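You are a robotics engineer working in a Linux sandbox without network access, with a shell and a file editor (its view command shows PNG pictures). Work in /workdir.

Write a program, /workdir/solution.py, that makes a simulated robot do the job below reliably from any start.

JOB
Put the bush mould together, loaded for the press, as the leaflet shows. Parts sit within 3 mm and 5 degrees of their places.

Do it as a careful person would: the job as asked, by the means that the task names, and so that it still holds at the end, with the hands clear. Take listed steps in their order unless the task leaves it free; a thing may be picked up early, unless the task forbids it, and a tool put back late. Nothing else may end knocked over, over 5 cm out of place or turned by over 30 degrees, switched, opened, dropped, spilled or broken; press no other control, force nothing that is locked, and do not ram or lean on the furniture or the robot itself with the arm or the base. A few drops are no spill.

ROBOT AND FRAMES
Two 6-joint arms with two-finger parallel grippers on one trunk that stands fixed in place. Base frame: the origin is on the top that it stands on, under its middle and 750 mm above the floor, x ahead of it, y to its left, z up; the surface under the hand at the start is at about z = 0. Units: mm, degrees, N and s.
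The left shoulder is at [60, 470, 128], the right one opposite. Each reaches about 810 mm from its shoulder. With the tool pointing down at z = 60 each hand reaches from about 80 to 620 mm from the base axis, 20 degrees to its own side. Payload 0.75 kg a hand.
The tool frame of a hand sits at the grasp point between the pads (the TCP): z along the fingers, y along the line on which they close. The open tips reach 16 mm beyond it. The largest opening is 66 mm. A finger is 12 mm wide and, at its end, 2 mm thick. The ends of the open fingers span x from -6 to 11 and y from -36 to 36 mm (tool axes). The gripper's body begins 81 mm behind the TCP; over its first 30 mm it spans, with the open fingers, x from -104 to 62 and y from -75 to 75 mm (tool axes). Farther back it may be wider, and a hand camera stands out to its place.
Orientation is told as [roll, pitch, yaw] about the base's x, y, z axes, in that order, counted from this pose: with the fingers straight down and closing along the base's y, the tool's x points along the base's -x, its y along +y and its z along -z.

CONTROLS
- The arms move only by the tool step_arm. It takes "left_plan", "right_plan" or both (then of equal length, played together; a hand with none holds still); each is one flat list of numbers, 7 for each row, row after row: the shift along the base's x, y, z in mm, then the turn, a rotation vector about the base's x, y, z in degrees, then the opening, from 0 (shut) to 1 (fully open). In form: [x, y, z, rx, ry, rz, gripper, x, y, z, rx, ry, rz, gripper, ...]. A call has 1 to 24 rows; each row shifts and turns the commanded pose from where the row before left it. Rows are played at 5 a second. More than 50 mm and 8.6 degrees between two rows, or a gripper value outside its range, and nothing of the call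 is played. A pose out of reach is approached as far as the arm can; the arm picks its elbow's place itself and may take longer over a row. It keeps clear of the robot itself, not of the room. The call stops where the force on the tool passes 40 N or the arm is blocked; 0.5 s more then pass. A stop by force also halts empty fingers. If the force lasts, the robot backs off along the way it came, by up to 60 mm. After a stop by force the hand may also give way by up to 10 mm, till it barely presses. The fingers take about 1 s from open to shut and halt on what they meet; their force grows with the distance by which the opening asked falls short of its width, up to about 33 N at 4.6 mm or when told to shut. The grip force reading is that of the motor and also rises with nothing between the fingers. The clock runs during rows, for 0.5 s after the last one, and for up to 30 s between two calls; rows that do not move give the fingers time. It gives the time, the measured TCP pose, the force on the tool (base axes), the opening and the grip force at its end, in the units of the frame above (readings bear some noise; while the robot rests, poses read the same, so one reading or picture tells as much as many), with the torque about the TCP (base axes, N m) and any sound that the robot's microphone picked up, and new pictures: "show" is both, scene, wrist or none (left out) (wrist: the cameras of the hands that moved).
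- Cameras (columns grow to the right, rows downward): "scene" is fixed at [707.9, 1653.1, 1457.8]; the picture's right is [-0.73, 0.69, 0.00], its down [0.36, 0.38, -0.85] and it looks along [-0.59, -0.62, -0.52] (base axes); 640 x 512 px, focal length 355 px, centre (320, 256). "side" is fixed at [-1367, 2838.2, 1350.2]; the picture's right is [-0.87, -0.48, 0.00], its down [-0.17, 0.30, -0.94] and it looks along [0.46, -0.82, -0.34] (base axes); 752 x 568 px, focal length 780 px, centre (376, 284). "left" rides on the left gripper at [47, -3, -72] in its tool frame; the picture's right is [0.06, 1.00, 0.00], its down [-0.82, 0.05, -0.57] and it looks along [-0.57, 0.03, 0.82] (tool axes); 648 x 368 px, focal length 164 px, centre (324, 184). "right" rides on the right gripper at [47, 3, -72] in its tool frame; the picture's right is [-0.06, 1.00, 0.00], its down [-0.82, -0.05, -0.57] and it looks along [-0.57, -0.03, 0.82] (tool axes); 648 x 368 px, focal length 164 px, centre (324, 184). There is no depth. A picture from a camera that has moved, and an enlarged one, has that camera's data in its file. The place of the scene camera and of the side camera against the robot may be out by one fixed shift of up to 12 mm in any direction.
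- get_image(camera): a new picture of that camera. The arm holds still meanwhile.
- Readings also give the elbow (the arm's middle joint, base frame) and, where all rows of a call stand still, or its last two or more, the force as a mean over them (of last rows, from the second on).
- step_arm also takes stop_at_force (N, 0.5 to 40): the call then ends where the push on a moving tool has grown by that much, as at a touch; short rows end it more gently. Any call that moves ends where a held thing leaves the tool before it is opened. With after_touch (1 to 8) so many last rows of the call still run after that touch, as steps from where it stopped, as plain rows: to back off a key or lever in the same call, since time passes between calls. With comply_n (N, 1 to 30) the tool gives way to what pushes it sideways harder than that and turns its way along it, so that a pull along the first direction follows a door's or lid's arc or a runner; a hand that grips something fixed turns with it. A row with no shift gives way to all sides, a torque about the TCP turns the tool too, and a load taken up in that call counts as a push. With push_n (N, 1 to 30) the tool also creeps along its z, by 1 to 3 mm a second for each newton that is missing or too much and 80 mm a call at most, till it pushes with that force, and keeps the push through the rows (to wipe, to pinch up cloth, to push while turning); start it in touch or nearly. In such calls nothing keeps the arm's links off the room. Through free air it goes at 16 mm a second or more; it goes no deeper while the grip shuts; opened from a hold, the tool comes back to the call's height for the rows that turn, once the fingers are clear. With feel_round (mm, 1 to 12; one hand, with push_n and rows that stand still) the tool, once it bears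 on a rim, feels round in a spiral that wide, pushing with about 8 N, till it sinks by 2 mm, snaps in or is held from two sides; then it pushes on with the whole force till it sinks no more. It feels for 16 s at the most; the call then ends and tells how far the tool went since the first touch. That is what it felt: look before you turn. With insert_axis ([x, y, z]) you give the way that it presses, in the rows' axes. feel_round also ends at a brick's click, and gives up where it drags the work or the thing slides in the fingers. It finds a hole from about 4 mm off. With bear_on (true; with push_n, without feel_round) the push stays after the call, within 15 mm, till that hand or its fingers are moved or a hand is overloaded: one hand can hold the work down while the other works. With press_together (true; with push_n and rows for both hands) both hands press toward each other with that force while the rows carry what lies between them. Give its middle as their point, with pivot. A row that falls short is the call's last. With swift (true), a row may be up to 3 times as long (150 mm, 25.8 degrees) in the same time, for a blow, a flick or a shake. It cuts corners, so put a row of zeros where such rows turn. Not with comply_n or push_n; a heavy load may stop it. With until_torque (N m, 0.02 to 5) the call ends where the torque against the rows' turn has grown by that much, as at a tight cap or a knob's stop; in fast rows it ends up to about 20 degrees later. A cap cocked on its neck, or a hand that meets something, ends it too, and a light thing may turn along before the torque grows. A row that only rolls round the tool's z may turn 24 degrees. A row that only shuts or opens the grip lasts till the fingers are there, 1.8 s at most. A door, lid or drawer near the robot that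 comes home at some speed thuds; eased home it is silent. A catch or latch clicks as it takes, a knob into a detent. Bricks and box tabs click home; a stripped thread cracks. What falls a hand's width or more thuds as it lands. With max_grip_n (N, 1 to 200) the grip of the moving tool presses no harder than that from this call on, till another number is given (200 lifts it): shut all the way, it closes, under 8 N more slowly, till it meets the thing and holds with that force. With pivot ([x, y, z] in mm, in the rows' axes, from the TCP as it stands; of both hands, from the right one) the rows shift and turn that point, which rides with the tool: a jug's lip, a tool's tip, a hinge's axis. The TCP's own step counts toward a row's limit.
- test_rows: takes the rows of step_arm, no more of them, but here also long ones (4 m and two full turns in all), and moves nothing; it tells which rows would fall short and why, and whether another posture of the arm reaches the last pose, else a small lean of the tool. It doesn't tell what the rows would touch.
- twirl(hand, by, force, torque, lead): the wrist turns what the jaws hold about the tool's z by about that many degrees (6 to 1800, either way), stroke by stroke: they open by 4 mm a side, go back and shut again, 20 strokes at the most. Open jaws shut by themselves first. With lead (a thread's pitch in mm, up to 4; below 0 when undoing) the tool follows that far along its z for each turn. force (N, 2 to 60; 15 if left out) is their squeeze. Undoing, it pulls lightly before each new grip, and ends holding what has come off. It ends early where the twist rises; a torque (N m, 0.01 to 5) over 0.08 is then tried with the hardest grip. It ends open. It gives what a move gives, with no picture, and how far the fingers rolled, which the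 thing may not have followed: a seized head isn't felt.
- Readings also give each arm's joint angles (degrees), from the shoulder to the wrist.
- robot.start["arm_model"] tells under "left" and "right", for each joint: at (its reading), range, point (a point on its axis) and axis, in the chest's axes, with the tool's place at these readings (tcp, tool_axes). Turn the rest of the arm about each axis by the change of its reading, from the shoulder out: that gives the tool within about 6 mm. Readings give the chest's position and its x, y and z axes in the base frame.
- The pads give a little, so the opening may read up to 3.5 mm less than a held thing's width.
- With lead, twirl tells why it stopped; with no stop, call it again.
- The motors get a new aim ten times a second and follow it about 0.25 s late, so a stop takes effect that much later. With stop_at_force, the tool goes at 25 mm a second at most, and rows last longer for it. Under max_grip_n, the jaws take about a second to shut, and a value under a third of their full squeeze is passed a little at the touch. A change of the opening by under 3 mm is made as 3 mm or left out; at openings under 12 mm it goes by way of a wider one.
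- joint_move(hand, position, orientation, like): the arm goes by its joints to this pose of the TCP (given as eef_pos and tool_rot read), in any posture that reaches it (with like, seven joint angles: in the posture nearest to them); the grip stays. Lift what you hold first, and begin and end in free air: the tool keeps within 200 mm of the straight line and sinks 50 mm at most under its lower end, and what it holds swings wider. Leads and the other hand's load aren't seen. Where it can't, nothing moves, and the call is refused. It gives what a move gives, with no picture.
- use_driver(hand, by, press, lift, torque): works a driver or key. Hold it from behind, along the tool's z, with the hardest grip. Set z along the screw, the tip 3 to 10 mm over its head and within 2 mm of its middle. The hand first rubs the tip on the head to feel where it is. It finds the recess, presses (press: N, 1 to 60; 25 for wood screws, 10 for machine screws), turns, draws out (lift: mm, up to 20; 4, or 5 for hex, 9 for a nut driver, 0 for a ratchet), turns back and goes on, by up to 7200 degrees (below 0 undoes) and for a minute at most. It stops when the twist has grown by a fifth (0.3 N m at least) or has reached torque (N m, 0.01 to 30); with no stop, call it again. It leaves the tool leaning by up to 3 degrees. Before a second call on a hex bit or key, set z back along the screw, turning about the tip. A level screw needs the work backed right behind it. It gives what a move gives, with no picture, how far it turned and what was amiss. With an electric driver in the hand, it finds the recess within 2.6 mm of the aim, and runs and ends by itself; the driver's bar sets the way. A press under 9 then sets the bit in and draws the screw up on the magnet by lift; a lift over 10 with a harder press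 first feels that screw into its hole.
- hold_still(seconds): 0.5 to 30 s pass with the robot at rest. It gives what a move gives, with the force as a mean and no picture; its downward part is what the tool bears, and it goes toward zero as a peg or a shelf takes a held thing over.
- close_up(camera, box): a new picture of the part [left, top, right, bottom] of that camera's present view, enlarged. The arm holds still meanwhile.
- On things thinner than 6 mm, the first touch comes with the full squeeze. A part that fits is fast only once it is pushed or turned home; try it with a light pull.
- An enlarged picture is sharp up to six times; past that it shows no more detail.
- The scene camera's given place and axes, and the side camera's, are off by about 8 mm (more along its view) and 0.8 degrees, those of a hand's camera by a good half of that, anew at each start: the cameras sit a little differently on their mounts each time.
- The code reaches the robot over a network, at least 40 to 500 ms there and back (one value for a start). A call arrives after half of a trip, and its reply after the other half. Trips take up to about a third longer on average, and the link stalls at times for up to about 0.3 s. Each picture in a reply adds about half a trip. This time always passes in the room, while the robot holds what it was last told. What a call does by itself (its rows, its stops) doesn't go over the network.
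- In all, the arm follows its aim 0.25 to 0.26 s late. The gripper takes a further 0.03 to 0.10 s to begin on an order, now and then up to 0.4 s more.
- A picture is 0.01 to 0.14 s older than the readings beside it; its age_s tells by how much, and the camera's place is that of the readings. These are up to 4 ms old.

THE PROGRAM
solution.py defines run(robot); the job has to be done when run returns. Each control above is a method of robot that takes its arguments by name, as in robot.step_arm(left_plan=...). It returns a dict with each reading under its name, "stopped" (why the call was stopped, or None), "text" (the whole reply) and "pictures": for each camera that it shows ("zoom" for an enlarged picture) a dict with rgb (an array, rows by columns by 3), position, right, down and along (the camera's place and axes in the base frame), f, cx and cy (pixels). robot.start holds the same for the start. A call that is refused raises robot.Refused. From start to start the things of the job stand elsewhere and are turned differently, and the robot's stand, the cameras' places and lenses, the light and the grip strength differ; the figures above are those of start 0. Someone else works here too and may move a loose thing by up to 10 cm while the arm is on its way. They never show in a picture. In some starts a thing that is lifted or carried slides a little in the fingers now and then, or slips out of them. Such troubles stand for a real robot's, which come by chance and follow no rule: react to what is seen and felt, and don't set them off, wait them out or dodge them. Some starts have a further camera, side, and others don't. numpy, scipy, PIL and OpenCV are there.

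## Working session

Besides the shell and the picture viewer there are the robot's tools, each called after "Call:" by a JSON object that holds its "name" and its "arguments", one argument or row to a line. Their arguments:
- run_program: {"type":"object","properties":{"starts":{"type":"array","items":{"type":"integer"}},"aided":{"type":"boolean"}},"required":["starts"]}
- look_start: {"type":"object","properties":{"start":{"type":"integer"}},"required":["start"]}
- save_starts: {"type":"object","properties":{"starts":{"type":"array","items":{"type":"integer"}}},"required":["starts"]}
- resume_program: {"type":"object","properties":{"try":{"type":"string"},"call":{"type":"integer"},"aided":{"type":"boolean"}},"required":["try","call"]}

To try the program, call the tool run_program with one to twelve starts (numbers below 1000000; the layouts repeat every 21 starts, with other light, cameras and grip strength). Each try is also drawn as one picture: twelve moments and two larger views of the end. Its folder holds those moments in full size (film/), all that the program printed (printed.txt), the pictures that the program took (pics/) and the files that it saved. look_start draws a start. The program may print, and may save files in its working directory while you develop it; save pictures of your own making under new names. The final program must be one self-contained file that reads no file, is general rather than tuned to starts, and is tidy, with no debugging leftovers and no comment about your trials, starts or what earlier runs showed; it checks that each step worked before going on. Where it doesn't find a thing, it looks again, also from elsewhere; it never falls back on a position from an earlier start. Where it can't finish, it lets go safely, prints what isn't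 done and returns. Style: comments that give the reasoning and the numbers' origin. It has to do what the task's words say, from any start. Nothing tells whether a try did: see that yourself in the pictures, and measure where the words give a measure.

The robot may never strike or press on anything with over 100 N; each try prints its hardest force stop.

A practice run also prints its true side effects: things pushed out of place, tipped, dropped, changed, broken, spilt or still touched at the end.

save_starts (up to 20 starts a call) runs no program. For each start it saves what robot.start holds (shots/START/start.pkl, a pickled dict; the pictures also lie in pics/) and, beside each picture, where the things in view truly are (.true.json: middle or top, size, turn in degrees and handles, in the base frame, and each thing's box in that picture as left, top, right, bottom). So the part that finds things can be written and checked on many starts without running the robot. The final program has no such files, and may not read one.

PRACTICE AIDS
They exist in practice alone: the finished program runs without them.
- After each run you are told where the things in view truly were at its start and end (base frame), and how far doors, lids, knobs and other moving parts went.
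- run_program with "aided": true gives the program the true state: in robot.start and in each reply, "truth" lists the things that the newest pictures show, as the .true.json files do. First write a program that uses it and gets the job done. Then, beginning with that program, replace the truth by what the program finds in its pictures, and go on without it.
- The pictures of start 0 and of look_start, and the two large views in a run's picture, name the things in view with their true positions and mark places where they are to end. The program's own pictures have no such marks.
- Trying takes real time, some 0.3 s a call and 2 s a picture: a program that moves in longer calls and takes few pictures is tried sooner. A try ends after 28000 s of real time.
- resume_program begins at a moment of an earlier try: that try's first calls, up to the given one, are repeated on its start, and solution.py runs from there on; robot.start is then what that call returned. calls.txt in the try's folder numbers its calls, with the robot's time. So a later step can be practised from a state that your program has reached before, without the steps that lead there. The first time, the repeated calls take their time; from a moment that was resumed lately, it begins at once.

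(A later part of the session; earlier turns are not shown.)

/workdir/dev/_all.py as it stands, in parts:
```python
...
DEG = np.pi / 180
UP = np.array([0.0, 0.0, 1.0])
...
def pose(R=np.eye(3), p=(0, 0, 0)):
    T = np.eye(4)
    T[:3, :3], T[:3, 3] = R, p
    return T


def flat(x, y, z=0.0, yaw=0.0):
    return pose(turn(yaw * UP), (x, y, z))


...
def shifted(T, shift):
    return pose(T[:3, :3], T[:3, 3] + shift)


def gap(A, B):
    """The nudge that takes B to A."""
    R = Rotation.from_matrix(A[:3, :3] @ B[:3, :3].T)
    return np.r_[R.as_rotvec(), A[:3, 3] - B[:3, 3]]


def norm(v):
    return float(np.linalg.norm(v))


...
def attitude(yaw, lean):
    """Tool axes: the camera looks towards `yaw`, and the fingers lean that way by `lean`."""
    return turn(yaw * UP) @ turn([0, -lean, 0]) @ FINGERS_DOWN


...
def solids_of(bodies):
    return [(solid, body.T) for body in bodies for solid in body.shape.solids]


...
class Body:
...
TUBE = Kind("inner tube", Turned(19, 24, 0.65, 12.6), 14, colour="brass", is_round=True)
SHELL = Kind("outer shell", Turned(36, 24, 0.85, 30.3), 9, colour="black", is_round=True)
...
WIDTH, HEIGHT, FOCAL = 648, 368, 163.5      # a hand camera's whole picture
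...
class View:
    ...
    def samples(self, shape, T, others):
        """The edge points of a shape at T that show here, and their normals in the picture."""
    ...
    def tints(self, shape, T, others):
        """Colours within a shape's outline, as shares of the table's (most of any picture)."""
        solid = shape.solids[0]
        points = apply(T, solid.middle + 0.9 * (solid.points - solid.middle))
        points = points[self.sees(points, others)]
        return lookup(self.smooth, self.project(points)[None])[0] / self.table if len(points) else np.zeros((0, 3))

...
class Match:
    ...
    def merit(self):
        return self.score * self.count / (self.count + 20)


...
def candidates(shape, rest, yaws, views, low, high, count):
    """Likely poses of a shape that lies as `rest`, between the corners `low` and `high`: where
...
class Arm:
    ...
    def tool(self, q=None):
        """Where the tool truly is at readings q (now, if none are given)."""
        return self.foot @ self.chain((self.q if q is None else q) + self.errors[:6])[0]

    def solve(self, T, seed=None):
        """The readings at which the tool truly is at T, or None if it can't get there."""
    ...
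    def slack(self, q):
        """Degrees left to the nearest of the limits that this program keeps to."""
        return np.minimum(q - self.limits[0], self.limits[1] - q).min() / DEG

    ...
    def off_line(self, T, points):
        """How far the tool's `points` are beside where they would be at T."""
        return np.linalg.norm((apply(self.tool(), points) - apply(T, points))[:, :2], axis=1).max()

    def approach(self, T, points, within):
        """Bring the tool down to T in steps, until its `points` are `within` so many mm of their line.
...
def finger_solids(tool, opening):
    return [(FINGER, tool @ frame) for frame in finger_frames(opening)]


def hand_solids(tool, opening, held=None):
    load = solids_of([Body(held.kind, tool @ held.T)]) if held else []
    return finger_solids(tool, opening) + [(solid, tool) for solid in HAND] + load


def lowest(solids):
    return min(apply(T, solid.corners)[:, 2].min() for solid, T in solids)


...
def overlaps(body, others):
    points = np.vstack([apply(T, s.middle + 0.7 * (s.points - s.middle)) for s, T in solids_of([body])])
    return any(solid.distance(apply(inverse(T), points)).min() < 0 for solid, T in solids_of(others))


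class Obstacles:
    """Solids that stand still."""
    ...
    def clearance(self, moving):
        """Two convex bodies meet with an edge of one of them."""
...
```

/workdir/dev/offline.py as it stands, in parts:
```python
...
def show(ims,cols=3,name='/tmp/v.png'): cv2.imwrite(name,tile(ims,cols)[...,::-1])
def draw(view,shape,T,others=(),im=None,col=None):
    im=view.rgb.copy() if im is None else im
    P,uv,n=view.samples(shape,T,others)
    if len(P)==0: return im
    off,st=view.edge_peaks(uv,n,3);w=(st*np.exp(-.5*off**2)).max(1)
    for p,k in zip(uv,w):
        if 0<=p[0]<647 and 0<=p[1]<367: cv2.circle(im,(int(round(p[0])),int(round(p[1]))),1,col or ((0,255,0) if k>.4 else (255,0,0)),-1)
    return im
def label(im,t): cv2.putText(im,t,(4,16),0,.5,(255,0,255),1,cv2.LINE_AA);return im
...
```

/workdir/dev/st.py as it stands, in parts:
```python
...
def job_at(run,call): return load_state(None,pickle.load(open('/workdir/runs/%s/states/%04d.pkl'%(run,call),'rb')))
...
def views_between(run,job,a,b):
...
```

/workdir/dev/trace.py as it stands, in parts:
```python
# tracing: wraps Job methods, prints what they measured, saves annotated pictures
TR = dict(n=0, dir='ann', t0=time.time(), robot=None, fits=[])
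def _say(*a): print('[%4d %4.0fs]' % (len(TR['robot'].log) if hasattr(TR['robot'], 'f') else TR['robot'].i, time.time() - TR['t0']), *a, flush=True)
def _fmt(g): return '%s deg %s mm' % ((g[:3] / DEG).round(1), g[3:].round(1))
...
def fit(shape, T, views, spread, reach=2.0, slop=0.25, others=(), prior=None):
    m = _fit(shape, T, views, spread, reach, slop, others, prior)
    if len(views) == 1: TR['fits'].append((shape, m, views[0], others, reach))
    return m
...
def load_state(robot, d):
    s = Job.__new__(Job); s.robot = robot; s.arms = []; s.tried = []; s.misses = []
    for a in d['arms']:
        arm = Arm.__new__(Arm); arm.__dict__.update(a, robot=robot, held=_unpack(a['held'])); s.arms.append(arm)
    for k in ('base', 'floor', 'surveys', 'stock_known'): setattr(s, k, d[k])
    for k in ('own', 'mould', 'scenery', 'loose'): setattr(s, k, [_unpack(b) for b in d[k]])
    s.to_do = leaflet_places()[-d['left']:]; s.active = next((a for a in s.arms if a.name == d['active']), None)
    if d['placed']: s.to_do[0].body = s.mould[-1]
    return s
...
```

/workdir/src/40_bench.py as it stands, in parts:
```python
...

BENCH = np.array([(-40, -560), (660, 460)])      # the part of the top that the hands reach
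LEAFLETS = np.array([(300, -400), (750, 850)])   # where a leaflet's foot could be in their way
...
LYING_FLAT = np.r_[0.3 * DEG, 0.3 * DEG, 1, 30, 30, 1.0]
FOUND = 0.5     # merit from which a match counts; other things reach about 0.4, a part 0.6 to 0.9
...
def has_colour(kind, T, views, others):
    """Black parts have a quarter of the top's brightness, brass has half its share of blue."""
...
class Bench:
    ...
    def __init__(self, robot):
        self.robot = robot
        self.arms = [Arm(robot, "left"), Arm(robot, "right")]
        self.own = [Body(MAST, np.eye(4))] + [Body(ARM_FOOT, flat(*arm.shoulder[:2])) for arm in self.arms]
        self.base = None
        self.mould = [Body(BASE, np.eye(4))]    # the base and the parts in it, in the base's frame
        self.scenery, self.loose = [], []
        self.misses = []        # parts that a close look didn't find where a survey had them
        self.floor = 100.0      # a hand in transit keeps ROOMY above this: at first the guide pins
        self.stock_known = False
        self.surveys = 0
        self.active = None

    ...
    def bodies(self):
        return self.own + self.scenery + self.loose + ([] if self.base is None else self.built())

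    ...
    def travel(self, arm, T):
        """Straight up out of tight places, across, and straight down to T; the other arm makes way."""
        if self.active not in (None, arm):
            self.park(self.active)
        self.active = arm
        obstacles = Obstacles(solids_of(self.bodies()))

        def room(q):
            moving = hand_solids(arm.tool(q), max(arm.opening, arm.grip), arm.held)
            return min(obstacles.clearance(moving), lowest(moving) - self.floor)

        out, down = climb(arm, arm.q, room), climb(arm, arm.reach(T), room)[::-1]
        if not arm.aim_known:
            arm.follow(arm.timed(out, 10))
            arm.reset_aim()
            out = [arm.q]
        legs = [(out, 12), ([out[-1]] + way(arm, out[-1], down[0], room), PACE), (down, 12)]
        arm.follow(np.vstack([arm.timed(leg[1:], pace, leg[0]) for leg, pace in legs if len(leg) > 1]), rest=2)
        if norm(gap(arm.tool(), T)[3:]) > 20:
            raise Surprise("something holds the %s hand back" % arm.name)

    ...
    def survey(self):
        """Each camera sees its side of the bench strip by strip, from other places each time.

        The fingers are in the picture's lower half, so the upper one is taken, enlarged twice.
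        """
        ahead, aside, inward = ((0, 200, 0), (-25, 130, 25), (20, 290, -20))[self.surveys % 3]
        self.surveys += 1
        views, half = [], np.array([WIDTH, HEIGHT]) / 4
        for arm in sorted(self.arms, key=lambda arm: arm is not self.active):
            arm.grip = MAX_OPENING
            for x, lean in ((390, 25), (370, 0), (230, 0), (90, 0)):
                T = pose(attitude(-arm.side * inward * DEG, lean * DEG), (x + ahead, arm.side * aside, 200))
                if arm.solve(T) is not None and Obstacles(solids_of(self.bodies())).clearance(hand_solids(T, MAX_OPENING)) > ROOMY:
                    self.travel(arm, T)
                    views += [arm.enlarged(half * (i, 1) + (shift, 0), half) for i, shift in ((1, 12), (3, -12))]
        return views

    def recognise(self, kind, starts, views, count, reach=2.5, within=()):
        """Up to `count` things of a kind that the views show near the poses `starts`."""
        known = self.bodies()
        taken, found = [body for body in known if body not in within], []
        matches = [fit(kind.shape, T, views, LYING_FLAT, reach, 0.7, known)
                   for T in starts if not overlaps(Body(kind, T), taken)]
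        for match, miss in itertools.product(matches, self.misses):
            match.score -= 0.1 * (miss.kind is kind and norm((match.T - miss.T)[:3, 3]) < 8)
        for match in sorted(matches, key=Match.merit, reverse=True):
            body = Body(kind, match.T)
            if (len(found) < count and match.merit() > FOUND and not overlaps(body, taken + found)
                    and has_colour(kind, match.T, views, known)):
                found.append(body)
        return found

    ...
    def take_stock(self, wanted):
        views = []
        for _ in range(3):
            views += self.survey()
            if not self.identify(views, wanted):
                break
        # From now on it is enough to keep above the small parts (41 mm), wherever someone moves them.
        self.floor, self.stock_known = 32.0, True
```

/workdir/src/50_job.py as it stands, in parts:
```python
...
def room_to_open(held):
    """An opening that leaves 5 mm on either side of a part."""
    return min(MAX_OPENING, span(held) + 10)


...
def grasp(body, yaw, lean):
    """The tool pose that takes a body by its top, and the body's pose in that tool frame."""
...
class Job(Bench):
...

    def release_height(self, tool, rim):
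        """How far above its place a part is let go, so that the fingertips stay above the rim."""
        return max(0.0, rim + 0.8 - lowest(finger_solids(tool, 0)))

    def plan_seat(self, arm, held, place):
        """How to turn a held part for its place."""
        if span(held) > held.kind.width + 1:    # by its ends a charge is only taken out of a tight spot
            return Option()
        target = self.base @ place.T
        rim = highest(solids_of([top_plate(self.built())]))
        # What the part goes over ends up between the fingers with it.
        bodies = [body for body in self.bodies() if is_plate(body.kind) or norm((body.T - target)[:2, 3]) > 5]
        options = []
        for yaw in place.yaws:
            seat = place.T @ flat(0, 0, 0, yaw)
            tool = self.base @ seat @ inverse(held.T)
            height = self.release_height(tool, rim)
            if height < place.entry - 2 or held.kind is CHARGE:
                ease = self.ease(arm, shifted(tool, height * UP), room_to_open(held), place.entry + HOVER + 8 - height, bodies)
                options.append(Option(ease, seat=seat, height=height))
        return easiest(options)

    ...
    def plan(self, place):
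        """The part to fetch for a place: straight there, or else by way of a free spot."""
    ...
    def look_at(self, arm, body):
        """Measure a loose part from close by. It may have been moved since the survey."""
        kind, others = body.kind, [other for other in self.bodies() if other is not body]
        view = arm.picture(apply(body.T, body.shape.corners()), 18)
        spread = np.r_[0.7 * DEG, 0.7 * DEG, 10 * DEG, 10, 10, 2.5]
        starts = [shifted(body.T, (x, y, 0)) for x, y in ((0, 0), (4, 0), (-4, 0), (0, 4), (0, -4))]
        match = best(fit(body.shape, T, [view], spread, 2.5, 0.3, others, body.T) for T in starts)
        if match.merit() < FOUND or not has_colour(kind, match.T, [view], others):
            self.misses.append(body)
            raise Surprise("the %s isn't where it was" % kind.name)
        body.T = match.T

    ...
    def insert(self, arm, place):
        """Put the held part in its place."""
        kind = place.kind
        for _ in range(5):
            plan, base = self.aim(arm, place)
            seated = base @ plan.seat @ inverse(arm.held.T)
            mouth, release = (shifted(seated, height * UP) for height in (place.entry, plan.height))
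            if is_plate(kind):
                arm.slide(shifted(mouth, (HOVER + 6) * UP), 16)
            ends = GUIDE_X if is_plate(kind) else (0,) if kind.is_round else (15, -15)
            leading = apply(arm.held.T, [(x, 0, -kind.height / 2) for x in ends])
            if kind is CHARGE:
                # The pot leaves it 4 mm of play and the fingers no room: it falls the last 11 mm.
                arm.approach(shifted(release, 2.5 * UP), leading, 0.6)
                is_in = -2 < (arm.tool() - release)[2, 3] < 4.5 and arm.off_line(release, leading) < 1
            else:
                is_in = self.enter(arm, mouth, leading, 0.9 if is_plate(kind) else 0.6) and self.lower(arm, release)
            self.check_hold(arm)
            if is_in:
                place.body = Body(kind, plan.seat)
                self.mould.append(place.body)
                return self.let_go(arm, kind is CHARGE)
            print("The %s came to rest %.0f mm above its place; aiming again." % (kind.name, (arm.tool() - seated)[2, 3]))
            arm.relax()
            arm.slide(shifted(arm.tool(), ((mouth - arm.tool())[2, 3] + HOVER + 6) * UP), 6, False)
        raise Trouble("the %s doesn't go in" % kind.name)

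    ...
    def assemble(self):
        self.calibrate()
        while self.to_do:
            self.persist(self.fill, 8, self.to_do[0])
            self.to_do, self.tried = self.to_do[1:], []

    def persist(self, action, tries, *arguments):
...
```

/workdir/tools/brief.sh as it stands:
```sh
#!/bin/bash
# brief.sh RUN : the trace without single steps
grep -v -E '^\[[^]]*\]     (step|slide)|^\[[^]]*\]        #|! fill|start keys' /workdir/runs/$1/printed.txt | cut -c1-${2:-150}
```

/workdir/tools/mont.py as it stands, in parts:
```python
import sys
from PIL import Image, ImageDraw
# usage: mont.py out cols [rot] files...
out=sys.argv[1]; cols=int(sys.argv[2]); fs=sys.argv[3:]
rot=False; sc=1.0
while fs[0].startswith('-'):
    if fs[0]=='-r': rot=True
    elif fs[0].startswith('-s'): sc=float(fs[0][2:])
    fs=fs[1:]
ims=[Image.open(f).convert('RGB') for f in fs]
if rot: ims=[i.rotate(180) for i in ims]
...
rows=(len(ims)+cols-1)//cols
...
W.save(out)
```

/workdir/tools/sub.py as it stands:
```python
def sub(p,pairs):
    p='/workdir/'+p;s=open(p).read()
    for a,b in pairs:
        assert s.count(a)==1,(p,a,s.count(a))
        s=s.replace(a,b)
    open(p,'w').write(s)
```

```bash
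cd /workdir; ls runs/023_start16/ann | sed -n 20,26p; python3 tools/mont.py /tmp/v.png 2 runs/023_start16/ann/022* runs/023_start16/ann/023*
```

```text
019_aim_inner_tube.jpg
020_aim_inner_tube.jpg
021_verify_inner_tube.jpg
022_look_at_FAIL.jpg
023_look_inner_tube.jpg
024_aim_inner_tube.jpg
025_verify_inner_tube.jpg
```

View /tmp/v.png

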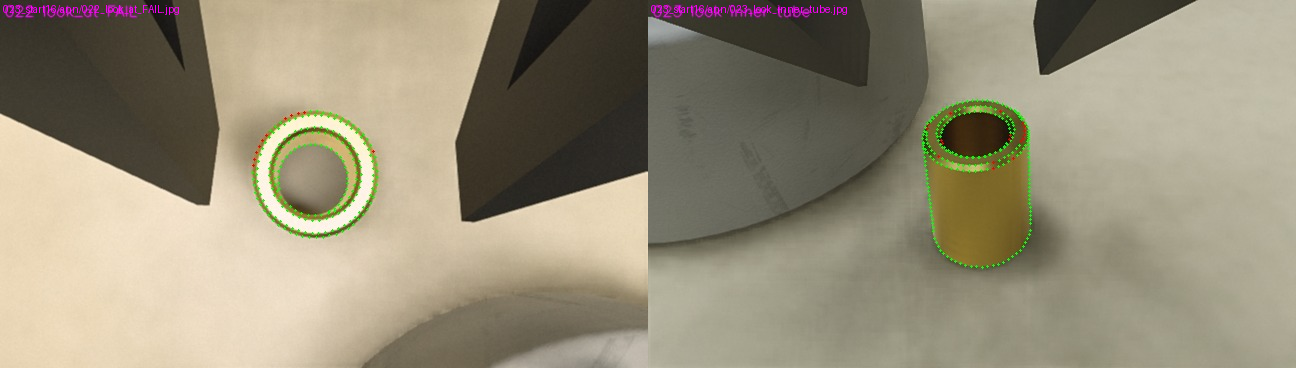

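```bash
cd /workdir; grep -B14 'came to rest' runs/023_start17/printed.txt | cut -c1-170; grep -B12 'came to rest' runs/023_start19/printed.txt | cut -c1-170;  grep -B12 'came to rest' runs/023_start13/printed.txt | cut -c1-170
```

```text
[ 415 1074s]     step off 0.89 z 30.3 [ 0.2 -0.1  0. ] deg [-0.5  0.7 -1. ] mm F [ 1.3 -0.6  2.4] 
[ 417 1076s]     step off 0.56 z 22.8 [-0.2 -0.3 -0.1] deg [ 0.1 -0.5  2.2] mm F [ 0.2 -1.7  2.6] 
[ 418 1077s]     step off 0.74 z 20.8 [-0.2 -0.3 -0. ] deg [0.6 0.2 0.2] mm F [ 0.5 -0.8  2.9] 
[ 419 1079s]   picked: opening 27.6 off [0.  0.3 0.1] deg [ 0.3 -0.  -0.2] mm
[ 421 1085s]   in hand [-0.   0.1 -0.2] deg [ 0.2 -0.   0.5] mm
[ 421 1086s]   aim: base [-0.1 -0.6  0.3] deg [ 0.1 -1.8 -0.6] mm #40 merits 0.69/94 0.65/145 0.68/96 [ 65.  30.  70.   2.  78. -30.]
[ 423 1091s]     step off 0.57 z 90.5 [-0.   0.2  0.1] deg [0.6 0.2 0.2] mm F [ 1.6 -2.4  3.7] 
[ 424 1092s]     step off 1.17 z 84.5 [ 0.7 -0.1  0.1] deg [-0.7  0.7 -2.7] mm F [ 1.1 -2.4  1.9] 
[ 425 1094s]     step off 0.97 z 81.5 [ 0.6 -0.4 -0.2] deg [ 0.5  0.5 -5.8] mm F [ 0.3 -0.5  1.9] 
[ 426 1095s]     step off 0.83 z 81.5 [ 0.5 -0.3 -0.2] deg [-0.9 -0.2 -5.8] mm F [-1.1  4.9 -0.2] 
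[ 427 1097s]     step off 0.91 z 81.5 [ 0.5 -0.2 -0.1] deg [-1.  -0.2 -5.7] mm F [-4.4 11.2 -2.4] 
[ 428 1099s]     step off 0.96 z 81.7 [ 0.3 -0.6  0.3] deg [ 0.4 -0.8 -5.5] mm F [ 1.7 -3.5  1.5] 
[ 429 1100s]     step off 0.79 z 81.6 [ 0.7 -0.4 -0.1] deg [-0.4  0.5 -5.6] mm F [-3.   5.1 -1. ] 
[ 430 1101s]     step off 0.88 z 81.4 [ 0.3 -0.5 -0.2] deg [-0.1 -1.  -5.9] mm F [ 1.9 -4.7  1.7] 
The rubber charge came to rest 9 mm above its place; aiming again.
--
[ 449 1149s]     step off 0.66 z 33.3 [ 0.  -0.  -0.2] deg [-0.6  0.3 -0.4] mm F [ 0.1 -1.2  2.8] 
[ 450 1150s]     step off 0.73 z 30.4 [ 0.1 -0.  -0.3] deg [-0.7 -0.1 -0.4] mm F [ 0.9 -0.3  2.1] 
[ 452 1152s]     step off 0.42 z 20.4 [ 0.1 -0.1  0.1] deg [-0.2 -0.4  0.3] mm F [ 0.4 -1.4  2.6] 
[ 453 1154s]   picked: opening 27.6 off [ 0.   0.1 -0.1] deg [ 0.5 -0.  -0. ] mm
[ 456 1161s]   in hand [-0.   0.   0.1] deg [-0.3 -0.   0.1] mm
[ 456 1162s]   aim: base [-0.  -0.8  0.2] deg [-0.3 -1.6 -0.3] mm #44 merits 0.63/94 0.65/146 0.65/89 [ 65.  30.  69.   1.  79. -30.]
[ 458 1166s]     step off 0.69 z 90.6 [ 0.  -0.2 -0. ] deg [-0.5 -0.5  0.4] mm F [-0.4 -0.7  1.6] 
[ 459 1168s]     step off 0.75 z 87.5 [ 0.1 -0.2 -0. ] deg [-0.8 -0.2  0.4] mm F [ 0.3 -1.9  3. ] 
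[ 460 1169s]     step off 0.84 z 87.0 [ 0.1 -0.2 -0. ] deg [-0.9  0.  -0.1] mm F [ 0.9 -1.5  1.4] 
[ 461 1170s]     step off 1.68 z 84.7 [ 0.6 -0.5 -0. ] deg [ 0.7  1.2 -2.5] mm F [-1.3  3.6  0. ] 
[ 462 1172s]     step off 0.91 z 84.5 [ 0.5 -0.5 -0. ] deg [ 0.2  0.6 -2.6] mm F [ 0.9 -0.3  1.7] 
[ 463 1173s]     step off 1.94 z 84.1 [-0.   0.1  0. ] deg [-1.5 -1.2 -3. ] mm F [ 1.  -1.4  1.9] 
[ 464 1174s]     step off 0.90 z 83.9 [ 0.4 -0.2 -0. ] deg [-0.4  0.7 -3.2] mm F [-0.1  1.8  0.3] 
[ 465 1176s]     step off 1.22 z 83.1 [ 0.3 -0.6  0.2] deg [ 0.9 -0.  -4. ] mm F [ 0.5 -1.2  1.2] 
The rubber charge came to rest 11 mm above its place; aiming again.
[ 709 1860s]     step off 0.66 z 22.1 [0.  0.2 0.3] deg [ 0.4  0.5 -1.5] mm F [-1.   0.6  3.2] 
[ 710 1862s]   picked: opening 27.4 off [ 0.1 -0.4  0.3] deg [-0.5  0.  -2. ] mm
[ 713 1870s]   in hand [-0.1 -0.  -0.4] deg [-0.3  0.1  0.3] mm
[ 713 1870s]   aim: base [-0.1 -0.2 -0.2] deg [-0.6 -2.1  0.2] mm #48 merits 0.71/90 0.79/172 0.78/125 [ 64.  26.  83.  14.  45. -29.]
[ 715 1874s]     step off 0.65 z 92.4 [ 0.1 -0.   0.1] deg [ 0.6 -0.2 -0.5] mm F [-0.6  0.5  2.6] 
[ 716 1875s]     step off 1.95 z 89.0 [ 0.   0.3 -0.3] deg [-1.7 -0.2 -0.9] mm F [-0.6  1.   2. ] 
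[ 717 1877s]     step off 1.31 z 88.3 [ 0.3 -0.3  0.1] deg [ 0.9  0.7 -1.6] mm F [-0.2  0.   0.9] 
[ 718 1878s]     step off 0.82 z 88.2 [-0.2  0.2  0.2] deg [-0.5 -0.5 -1.8] mm F [ 0.2 -1.1  1.8] 
[ 719 1879s]     step off 1.19 z 85.9 [ 0.2 -0.1 -0.4] deg [-0.6  0.9 -4.1] mm F [ 0.3 -0.7  1.1] 
[ 720 1880s]     step off 0.84 z 86.3 [-0.2 -0.   0.5] deg [ 0.6 -0.2 -3.6] mm F [ 1.7 -0.5  1.2] 
[ 721 1882s]     step off 2.37 z 84.6 [ 0.5  0.3 -0. ] deg [-1.2  1.8 -5.3] mm F [-3.   6.9 -0.5] 
[ 722 1883s]     step off 1.97 z 86.1 [-0.6 -0.4  0.1] deg [ 0.9 -1.5 -3.8] mm F [ 1.1 -1.9  2.2] 
The rubber charge came to rest 13 mm above its place; aiming again.
[ 555 1361s]     step off 0.69 z 21.5 [-0.1  0.1 -0. ] deg [-0.1  0.7  0.4] mm F [0.7 0.  2.4] 
[ 556 1363s]   picked: opening 27.2 off [ 0.1 -0.1  0.1] deg [-0.5 -0.  -1.3] mm
[ 559 1370s]   in hand [-0.  -0.1  0.1] deg [-0.5  0.1  0.7] mm
[ 559 1370s]   aim: base [-0.2 -0.5 -0.3] deg [-0.4 -1.1 -0.8] mm #45 merits 0.77/80 0.73/138 0.74/87 [ 67.  25.  80.   1.  73. -27.]
[ 561 1374s]     step off 1.50 z 90.6 [ 0.  -0.2 -0.1] deg [-1.5 -0.   0.3] mm F [-0.2 -1.9  1.9] 
[ 562 1376s]     step off 1.70 z 87.4 [ 0.3 -1.  -0.2] deg [1.2 0.4 0.1] mm F [0.5 0.3 2.6] 
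[ 563 1377s]     step off 1.62 z 84.1 [ 0.6 -0.1  0.2] deg [-1.5  0.4 -3.2] mm F [-2.7  5.1  0.3] 
[ 564 1378s]     step off 0.89 z 84.0 [ 0.6 -0.7 -0. ] deg [ 0.5  0.3 -3.3] mm F [-0.4  2.3  1.8] 
[ 565 1379s]     step off 0.99 z 83.6 [ 0.2 -0.5  0. ] deg [-0.1 -1.1 -3.7] mm F [ 1.3 -2.8  2. ] 
[ 566 1380s]     step off 2.73 z 82.6 [ 1.2 -0.1 -0.4] deg [-1.4  1.9 -4.7] mm F [-1.1  4.4  0. ] 
[ 567 1382s]     step off 1.17 z 82.6 [ 0.8 -0.4  0.4] deg [-0.3  0.8 -4.7] mm F [-1.4  5.8  0.3] 
[ 568 1383s]     step off 1.10 z 83.2 [ 0.6 -0.6  0.1] deg [ 0.8 -0.7 -4.1] mm F [-4.   7.9 -0.3] 
The rubber charge came to rest 12 mm above its place; aiming again.
```

```bash
cd /workdir; for s in 10 11; do tools/brief.sh 023_start$s 900 | grep -B3 -A4 'neither arm can bring a core pin to its place\.' ; echo; done
```

```text
[ 194  554s]   lower: True [-0.2 -0.4  0.4] deg [ 0.1  0.6 -0.4] mm F [-0.2  2.2  9.5]
[ 199  560s]   SITS core pin [ 0. -0.  0.] deg [-0.1 -0.2 -0.1] mm home 0.73 raised 0.73
[ 199  562s]   ! plan neither arm can bring a core pin to its place 
Trying again: neither arm can bring a core pin to its place.
[ 224  624s] stock: missing [] [255.8  23.8] [('pin block', [410, -18, 12]), ('leaflet', [442, 732, 0]), ('leaflet', [459, 0, 3]), ('cavity plate', [204, -228, 13]), ('pot plate', [43, -187, 10]), ('plunger plate', [386, -319, 12]), ('rubber charge', [230, 194, 6]), ('rubber charge', [62, 185, 6]), ('outer shell', [97, 99, 12]), ('outer shell', [308, 220, 14]), ('outer shell', [122, 31, 14]), ('inner tube', [303, 399, 13]), ('inner tube', [208, 345, 13]), ('inner tube', [382, 197, 12]), ('core pin', [402, -206, 6], 'lying')]
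[ 224  625s] PLAN core pin -47.0 right from [ 402. -206.] ease 15.9/14.6 lean -25 
[ 227  648s]   look [-0.  -0.   0.4] deg [1.6 0.5 1.3] mm #13 merits 0.58/130
[ 233  658s]   picked: opening 10.7 off [ 0.3  0.2 -0.1] deg [ 0.5 -0.  -1.6] mm

[ 171  425s]   lower: True [ 0.2 -0.3 -0. ] deg [ 0.1 -0.4 -1.1] mm F [-0.3 -0.2  7.8]
[ 176  434s]   SITS core pin [ 0.1  0.  -0. ] deg [-0.1 -0.3 -0.3] mm home 0.71 raised 0.71
[ 176  444s]   ! plan neither arm can bring a core pin to its place 
Trying again: neither arm can bring a core pin to its place.
[ 201  516s] stock: missing [] [228.6  22.6] [('pin block', [385, 17, 10]), ('leaflet', [460, -35, 2]), ('cavity plate', [166, -287, 12]), ('pot plate', [117, -50, 10]), ('plunger plate', [367, -273, 11]), ('rubber charge', [29, 139, 7]), ('rubber charge', [5, 218, 6]), ('outer shell', [276, 313, 13]), ('outer shell', [325, 214, 13]), ('outer shell', [426, 378, 12]), ('inner tube', [209, 179, 13]), ('inner tube', [143, 110, 13]), ('inner tube', [403, 223, 12]), ('core pin', [537, -286, 20])]
[ 201  516s] PLAN core pin -47.0 right from [ 537. -286.] ease 16.3/17.9 lean -24 
[ 204  539s]   look [-0. -0. -0.] deg [-0.9 -0.1  0.9] mm #12 merits 0.70/64
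[ 212  546s]   picked: opening 10.8 off [0.3 1.  0.2] deg [ 2.4 -0.1 -4.7] mm
```

```bash
cd /workdir/dev; cat offline.py st.py; ls ../runs/023_start16/states; cat rec.py
```

```text
# load the sources as one module for offline work
import glob,pickle,sys,time,os
_src=''.join(open(f).read() for f in sorted(glob.glob('/workdir/src/[0-8]*.py')))
exec(compile(_src,'/workdir/dev/_all.py','exec'))
open('/workdir/dev/_all.py','w').write(_src)
np.set_printoptions(precision=2,suppress=True,linewidth=200)
class FakeRobot:
    def __init__(s,start): s.start=start
def tile(ims,cols):
    ims=list(ims)
    while len(ims)%cols: ims.append(np.zeros_like(ims[0]))
    return np.vstack([np.hstack(ims[i:i+cols]) for i in range(0,len(ims),cols)])
def show(ims,cols=3,name='/tmp/v.png'): cv2.imwrite(name,tile(ims,cols)[...,::-1])
def draw(view,shape,T,others=(),im=None,col=None):
    im=view.rgb.copy() if im is None else im
    P,uv,n=view.samples(shape,T,others)
    if len(P)==0: return im
    off,st=view.edge_peaks(uv,n,3);w=(st*np.exp(-.5*off**2)).max(1)
    for p,k in zip(uv,w):
        if 0<=p[0]<647 and 0<=p[1]<367: cv2.circle(im,(int(round(p[0])),int(round(p[1]))),1,col or ((0,255,0) if k>.4 else (255,0,0)),-1)
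    return im
def label(im,t): cv2.putText(im,t,(4,16),0,.5,(255,0,255),1,cv2.LINE_AA);return im
def unpack(r):
    if r.get('pictures'):
        r['pictures']={k:dict(v,rgb=cv2.imdecode(v['rgb'],1)) for k,v in r['pictures'].items()}
    return r
def load(run,pics=True):
    f=open(sorted(glob.glob(f'/workdir/runs/{run}*/log.pkl'),key=len)[0] if '/' not in run else run,'rb');start=unpack(pickle.load(f));log=[]
    while True:
        try: n,kw,r,tag=pickle.load(f)
        except Exception: break
        log.append((n,kw,unpack(r) if pics else r,tag))
    return start,log
class Replay:
    class Refused(Exception): pass
    def __init__(s,run): s.start,s.log=load(run);s.i=0
    def __getattr__(s,name):
        def call(**kw):
            n,k,r,tag=s.log[s.i]
            if n!=name: raise RuntimeError(f'replay diverged at {s.i}: {name} vs {n}')
            s.i+=1;s.last=r;return r
        return call
def views_of(run,errors=None):
    """all views of a log: list of (index, tag, view); arms calibrated from the untagged pictures"""
    start,log=load(run);rb=FakeRobot(start);arms={n:Arm(rb,n) for n in('left','right')};V=[]
    for i,(n,kw,r,tag) in enumerate(log):
        if 'left_eef_pos' in r:
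            for a in arms.values():
                if a.name+'_plan' in kw or kw.get('hand')==a.name: a.read(r)
        elif n in('close_up','get_image'):
            v=View(arms[kw['camera']],list(r['pictures'].values())[0]);v.truth=r.get('truth');V.append((i,tag,v))
    cache=f'/workdir/dev/cal_{run}.pkl'
    if not os.path.exists(cache):
        B=None;S=[];F=[]
        for i,tag,v in V:
            if tag: break
            v.update()
            if v.f<170: 
                m=best(fit(BASE.shape,T,[v],ROUGH,6) for T in candidates(BASE.shape,BASE.rest,np.pi,[v],*BENCH,4));guess=m.T
                if B is None and m.merit()>.55: B=flat(*m.T[:2,3],12,yaw_of(m.T))
                continue
            if v.free.mean()<.75 and abs(v.centre[0]-324)<30 and v.centre[1]>100 and v.centre[1]<270:
                sh=fingertips_shape(v.opening)
                m=best(fit(sh,v.tool@pose(p=d),[v],np.r_[[0.5*DEG]*3,5,5,5],3,.2,None,v.tool) for d in itertools.product((-4,0,4),(-4,0,4),(-4,4)))
                if m.score>.72: F.append(sighting(v,m));continue
            m=best(fit(BASE.shape,T,[v],ROUGH,k) for T in candidates(BASE.shape,BASE.rest,np.pi,[v],B[:2,3]-30,B[:2,3]+30,2)+[B] for k in(2,5))
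            if m.merit()>.6:
                m.T=m.T if m.T[:3,0]@B[:3,0]>0 else m.T@flat(0,0,0,np.pi)
                S.append(sighting(v,m));B=calibrate(list(arms.values()),S,F,B)
        B=calibrate(list(arms.values()),S,F,B);print(run,len(S),len(F))
        pickle.dump((B,[a.errors for a in arms.values()]),open(cache,'wb'))
    B,E=pickle.load(open(cache,'rb'))
    for a,e in zip(arms.values(),E): a.set_errors(e)
    for _,_,v in V: v.update()
    return start,log,arms,B,V
# offline access to a run's saved states and views
from offline import *
exec(open('/workdir/dev/trace.py').read()[open('/workdir/dev/trace.py').read().index('KINDS = '):].split('def _save')[0])
def job_at(run,call): return load_state(None,pickle.load(open('/workdir/runs/%s/states/%04d.pkl'%(run,call),'rb')))
def calls_of(run): return sorted(int(f[-8:-4]) for f in glob.glob('/workdir/runs/%s/states/*.pkl'%run))
_logs={}
def views_between(run,job,a,b):
    if run not in _logs: _logs[run]=load(run,False)[1]
    arms={x.name:x for x in job.arms};V=[]
    for i,(n,kw,r,tag) in enumerate(_logs[run][:b]):
        if 'left_eef_pos' in r:
            for x in job.arms:
                if x.name+'_plan' in kw or kw.get('hand')==x.name: x.read(r)
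        elif n in('close_up','get_image') and i+1>=a:
            v=View(arms[kw['camera']],list(unpack(dict(r))['pictures'].values())[0]);v.call=i+1;v.truth=r.get('truth');V.append(v)
    return V
0039.pkl
0102.pkl
0128.pkl
0152.pkl
0179.pkl
0205.pkl
0232.pkl
0279.pkl
0281.pkl
0357.pkl
0410.pkl
0442.pkl
0465.pkl
0476.pkl
0495.pkl
0528.pkl
0537.pkl
0548.pkl
0597.pkl
0628.pkl
0651.pkl
0672.pkl

# ================================================================ dev only
import pickle, time, traceback, os
np.set_printoptions(precision=2, suppress=True, linewidth=200)
class Recorder:
    """logs every call; pictures are kept as png bytes"""
    def __init__(s, robot):
        s._r = robot; s.start = robot.start; s.Refused = robot.Refused; s.log = []; s.truth = robot.start.get('truth'); s.tag = ''
        s.f = open('log.pkl', 'wb'); pickle.dump(s.pack(robot.start), s.f)
    def pack(s, r):
        r = dict(r)
        if r.get('pictures'):
            r['pictures'] = {k: dict(v, rgb=cv2.imencode('.png', np.asarray(v['rgb']))[1]) for k, v in r['pictures'].items()}
        return r
    def __getattr__(s, name):
        def call(**kw):
            r = getattr(s._r, name)(**kw)
            s.last = r; s.log.append(name)
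            if r.get('truth') is not None: s.truth = r['truth']
            pickle.dump((name, kw, s.pack(r), s.tag), s.f); s.f.flush()
            return r
        return call
```

```bash
cd /workdir/dev; cat > t20.py <<'E'
from st import *
run='023_start16'
j=job_at(run,281)
V=views_between(run,j,282,382)
T=flat(38,67)@TUBE.rest
known=[b for b in j.bodies() if b.kind is not TUBE]
ims=[]
for a,b in((282,307),(307,332),(332,357),(357,382)):
    vs=[v for v in V if a<v.call<=b]
    m=fit(TUBE.shape,T,vs,LYING_FLAT,2.5,.7,known)
    t=np.vstack([v.tints(TUBE.shape,m.T,known) for v in vs])
    print(a,len(vs),m.merit(),m.count,len(t),np.percentile(t[:,2]/(t[:,0]+.01),[10,25,50]))
    c=candidates(TUBE.shape,TUBE.rest,0,vs,*BENCH,300)
    print([i for i,x in enumerate(c) if norm((x-T)[:2,3])<5])
    for v in vs:
        if len(v.samples(TUBE.shape,m.T,known)[0]):
            print('   ',v.call,fit(TUBE.shape,m.T,[v],LYING_FLAT,2.5,.7,known).merit());ims.append(label(draw(v,TUBE.shape,m.T,known),str(v.call)))
show(ims[:9])
E
python3 t20.py
```

```text
282 16 0.5637954837136768 611 267 [0.38 0.41 0.52]
[0]
    293 0.6231283431571315
    304 0.7188680476608817
    307 0.6027279958753627Traceback (most recent call last):
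  File "/workdir/dev/t20.py", line 12, in <module>
    print(a,len(vs),m.merit(),m.count,len(t),np.percentile(t[:,2]/(t[:,0]+.01),[10,25,50]))
                                             ~~~~~~~~~~~~~^^^^^^^^^^^^^^^^^^^^^^^^^^^^^^^^
    return _quantile_unchecked(
        a, q, axis, out, overwrite_input, method, keepdims, weights)
    return _ureduce(a,
                    func=_quantile_ureduce_func,
    ...<5 lines>...
                    overwrite_input=overwrite_input,
                    method=method)
    r = func(a, **kwargs)
    result = _quantile(arr,
                       quantiles=q,
    ...<2 lines>...
                       out=out,
                       weights=wgt)
    slices_having_nans = np.isnan(arr[-1, ...])
                                  ~~~^^^^^^^^^
IndexError: index -1 is out of bounds for axis 0 with size 0
```

View /tmp/v.png

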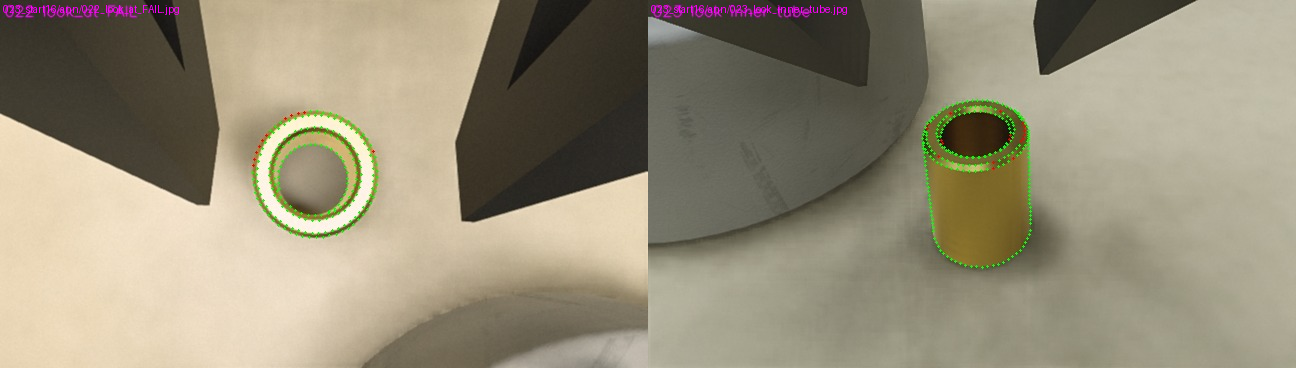

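```bash
cd /workdir/tools; python3 - <<'E'
from sub import sub
sub('src/40_bench.py',[
("BENCH = np.array([(-40, -560), (660, 460)])      # the part of the top that the hands reach",
 "BENCH = np.array([(-140, -560), (660, 560)])     # the part of the top that the hands reach"),
("""        if norm(gap(arm.tool(), T)[3:]) > 20:
""","""        if norm(gap(arm.tool(), T)[3:]) > 25:       # friction alone leaves it up to 18 mm off
"""),
("""        ahead, aside, inward = ((0, 200, 0), (-25, 130, 25), (20, 290, -20))[self.surveys % 3]
""","""        ahead, aside, inward = ((0, 200, 0), (-25, 130, 25), (20, 290, -20))[self.surveys % 3]
"""),
("""            for x, lean in ((390, 25), (370, 0), (230, 0), (90, 0)):
""","""            for x, lean in ((390, 25), (370, 0), (230, 0), (130, -8), (125, -30)):
"""),
("""            if (len(found) < count and match.merit() > FOUND and not overlaps(body, taken + found)
""","""            if (len(found) < count and match.merit() > self.enough and not overlaps(body, taken + found)
"""),
("""        self.surveys = 0
""","""        self.surveys, self.enough = 0, FOUND
"""),
("""        views = []
        for _ in range(3):
""","""        \"\"\"While a part is missing, look from elsewhere and take ever weaker matches: a close look
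        comes before any grasp.\"\"\"
        views = []
        for self.enough in (FOUND, FOUND - 0.03, FOUND - 0.07):
"""),
])
sub('src/50_job.py',[
("""    def release_height(self, tool, rim):
        \"\"\"How far above its place a part is let go, so that the fingertips stay above the rim.\"\"\"
        return max(0.0, rim + 0.8 - lowest(finger_solids(tool, 0)))

""",""),
("""            height = self.release_height(tool, rim)
""","""            # It is let go that much above its place, so that the fingertips stay above the rim.
            height = max(0.0, rim + 0.8 - lowest(finger_solids(tool, room_to_open(held))))
"""),
("""        if match.merit() < FOUND or not has_colour(kind, match.T, [view], others):
""","""        # From straight above a part may glare white; then only a very good fit counts.
        if match.merit() < (FOUND if has_colour(kind, match.T, [view], others) else 0.68):
"""),
("""                arm.approach(shifted(release, 2.5 * UP), leading, 0.6)
                is_in = -2 < (arm.tool() - release)[2, 3] < 4.5 and arm.off_line(release, leading) < 1
""","""                arm.approach(shifted(release, 2.5 * UP), leading, 0.95)
                is_in = -2 < (arm.tool() - release)[2, 3] < 4.5 and arm.off_line(release, leading) < 1.3
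"""),
("self.persist(self.fill, 8, self.to_do[0])","self.persist(self.fill, 14, self.to_do[0])"),
])
sub('dev/trace.py',[
("time.time() - TR['t0']), *a, flush=True)","time.time() - TR['t0']), *a, flush=True, file=TR['out'])"),
("TR = dict(n=0,","import builtins, sys\ndef print(*a, file=None, **k):\n    builtins.print(*a, file=TR['out'], flush=True)\n    if file is None: builtins.print(*a)\nTR = dict(out=open('trace.txt', 'w'), n=0,"),
("s.tried = []; s.misses = []","s.tried = []; s.misses = []; s.enough = FOUND"),
])
E
cd ..; sed -i 's/printed.txt/trace.txt/' tools/brief.sh; cat dev/tail_resume.py
cd dev; cat > t21.py <<'E'
from st import *
j=job_at('023_start4',362)
ob=Obstacles(solids_of(j.bodies()))
for ahead,aside,inward in ((0, 200, 0), (-25, 130, 25), (20, 290, -20)):
  for arm in j.arms:
    o=[]
    for x, lean in ((390, 25), (370, 0), (230, 0), (130, -8), (125, -30)):
        T = pose(attitude(-arm.side * inward * DEG, lean * DEG), (x + ahead, arm.side * aside, 200))
        q=arm.solve(T);C=T@arm.mount
        g=[]
        for v in (0,184):
            r=C[:3,:3]@np.array([0,(v-184)/FOCAL,1]);g.append((C[:3,3]-r*(C[2,3]-20)/r[2])[:2].round().astype(int).tolist())
        o.append((None if q is None else round(arm.slack(q)),round(ob.clearance(hand_solids(T,66))),g))
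    print(aside,arm.name,o)
# planning for a shell behind the mast
pl=j.to_do[0];print(pl.kind.name,pl.T[0,3])
for xy in [(-66,119),(-66,-119),(-90,70),(-100,200),(-60,300),(-20,80),(-80,0),(-100,-250),(0,340),(180,470)]:
    j.loose=[b for b in j.loose if b.kind is not SHELL]+[Body(SHELL,flat(*xy)@SHELL.rest)]
    try:
        t=time.time();p=j.plan(pl);print(xy,p.arm.name,round(p.ease,1),round(p.lean/DEG),hasattr(p.then,'seat'),round(time.time()-t))
    except Trouble as e: print(xy,e)
E
python3 t21.py
```

```text
def run(robot):
    robot = TR['robot'] = Recorder(robot); TR['t0'] = time.time()
    import base64
    st = robot.start
    print('start keys', list(st), st.get('time_s'))
    if st.get('time_s', 99) > 1:
        states = [pickle.loads(base64.b64decode(s)) for s in STATES]
        if 'left_joint angles' in st:
            state = min(states, key=lambda d: sum(norm(a['q'] / DEG - np.array(st[a['name'] + '_joint angles'])[JOINTS]) for a in d['arms']))
        else: state = states[0]
        job = load_state(robot, state)
        Job.__new__ = lambda cls, *a: job
        Job.__init__ = lambda s, r: None
        Job.calibrate = lambda s: None
    try: _run(robot)
    except Exception: traceback.print_exc(); print(traceback.format_exc())
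    _say('end')
200 left [(46, 25, [[360, 198], [705, 219]]), (33, 25, [[260, 197], [499, 214]]), (37, 25, [[120, 197], [359, 214]]), (35, 25, [[-11, 197], [225, 213]]), (26, 25, [[-136, 195], [144, 213]])]
200 right [(45, 25, [[356, -190], [708, -208]]), (34, 25, [[256, -189], [500, -204]]), (38, 25, [[116, -189], [360, -204]]), (36, 25, [[-15, -189], [226, -203]]), (27, 25, [[-141, -188], [144, -202]])]
130 left [(41, 25, [[337, 141], [659, 14]]), (31, 25, [[244, 174], [468, 88]]), (36, 25, [[104, 174], [328, 88]]), (32, 25, [[-24, 187], [197, 102]]), (18, 25, [[-138, 236], [122, 133]])]
130 right [(40, 25, [[330, -135], [657, -3]]), (32, 25, [[237, -169], [465, -78]]), (37, 25, [[97, -169], [325, -78]]), (33, 25, [[-31, -181], [193, -92]]), (19, 25, [[-146, -231], [119, -124]])]
290 left [(49, 25, [[383, 278], [700, 416]]), (36, 25, [[287, 250], [507, 347]]), (37, 25, [[147, 250], [367, 347]]), (29, 25, [[19, 239], [235, 335]]), (25, 25, [[-99, 196], [158, 308]])]
290 right [(48, 25, [[382, -269], [706, -407]]), (37, 25, [[286, -241], [511, -338]]), (38, 25, [[146, -241], [371, -338]]), (29, 25, [[17, -230], [239, -325]]), (27, 25, [[-101, -187], [163, -299]])]
outer shell -47.0
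(-66, 119) left 21.2 0 True 0
(-66, -119) right 20.3 0 True 0
(-90, 70) left 21.0 0 True 1
(-100, 200) left 21.2 0 True 0
(-60, 300) left 21.2 0 True 0
(-20, 80) left 18.2 30 True 2
(-80, 0) left 19.6 -24 True 2
(-100, -250) right 20.3 0 True 0
(0, 340) left 18.0 -24 True 1
(180, 470) neither arm can bring a outer shell to its place
```

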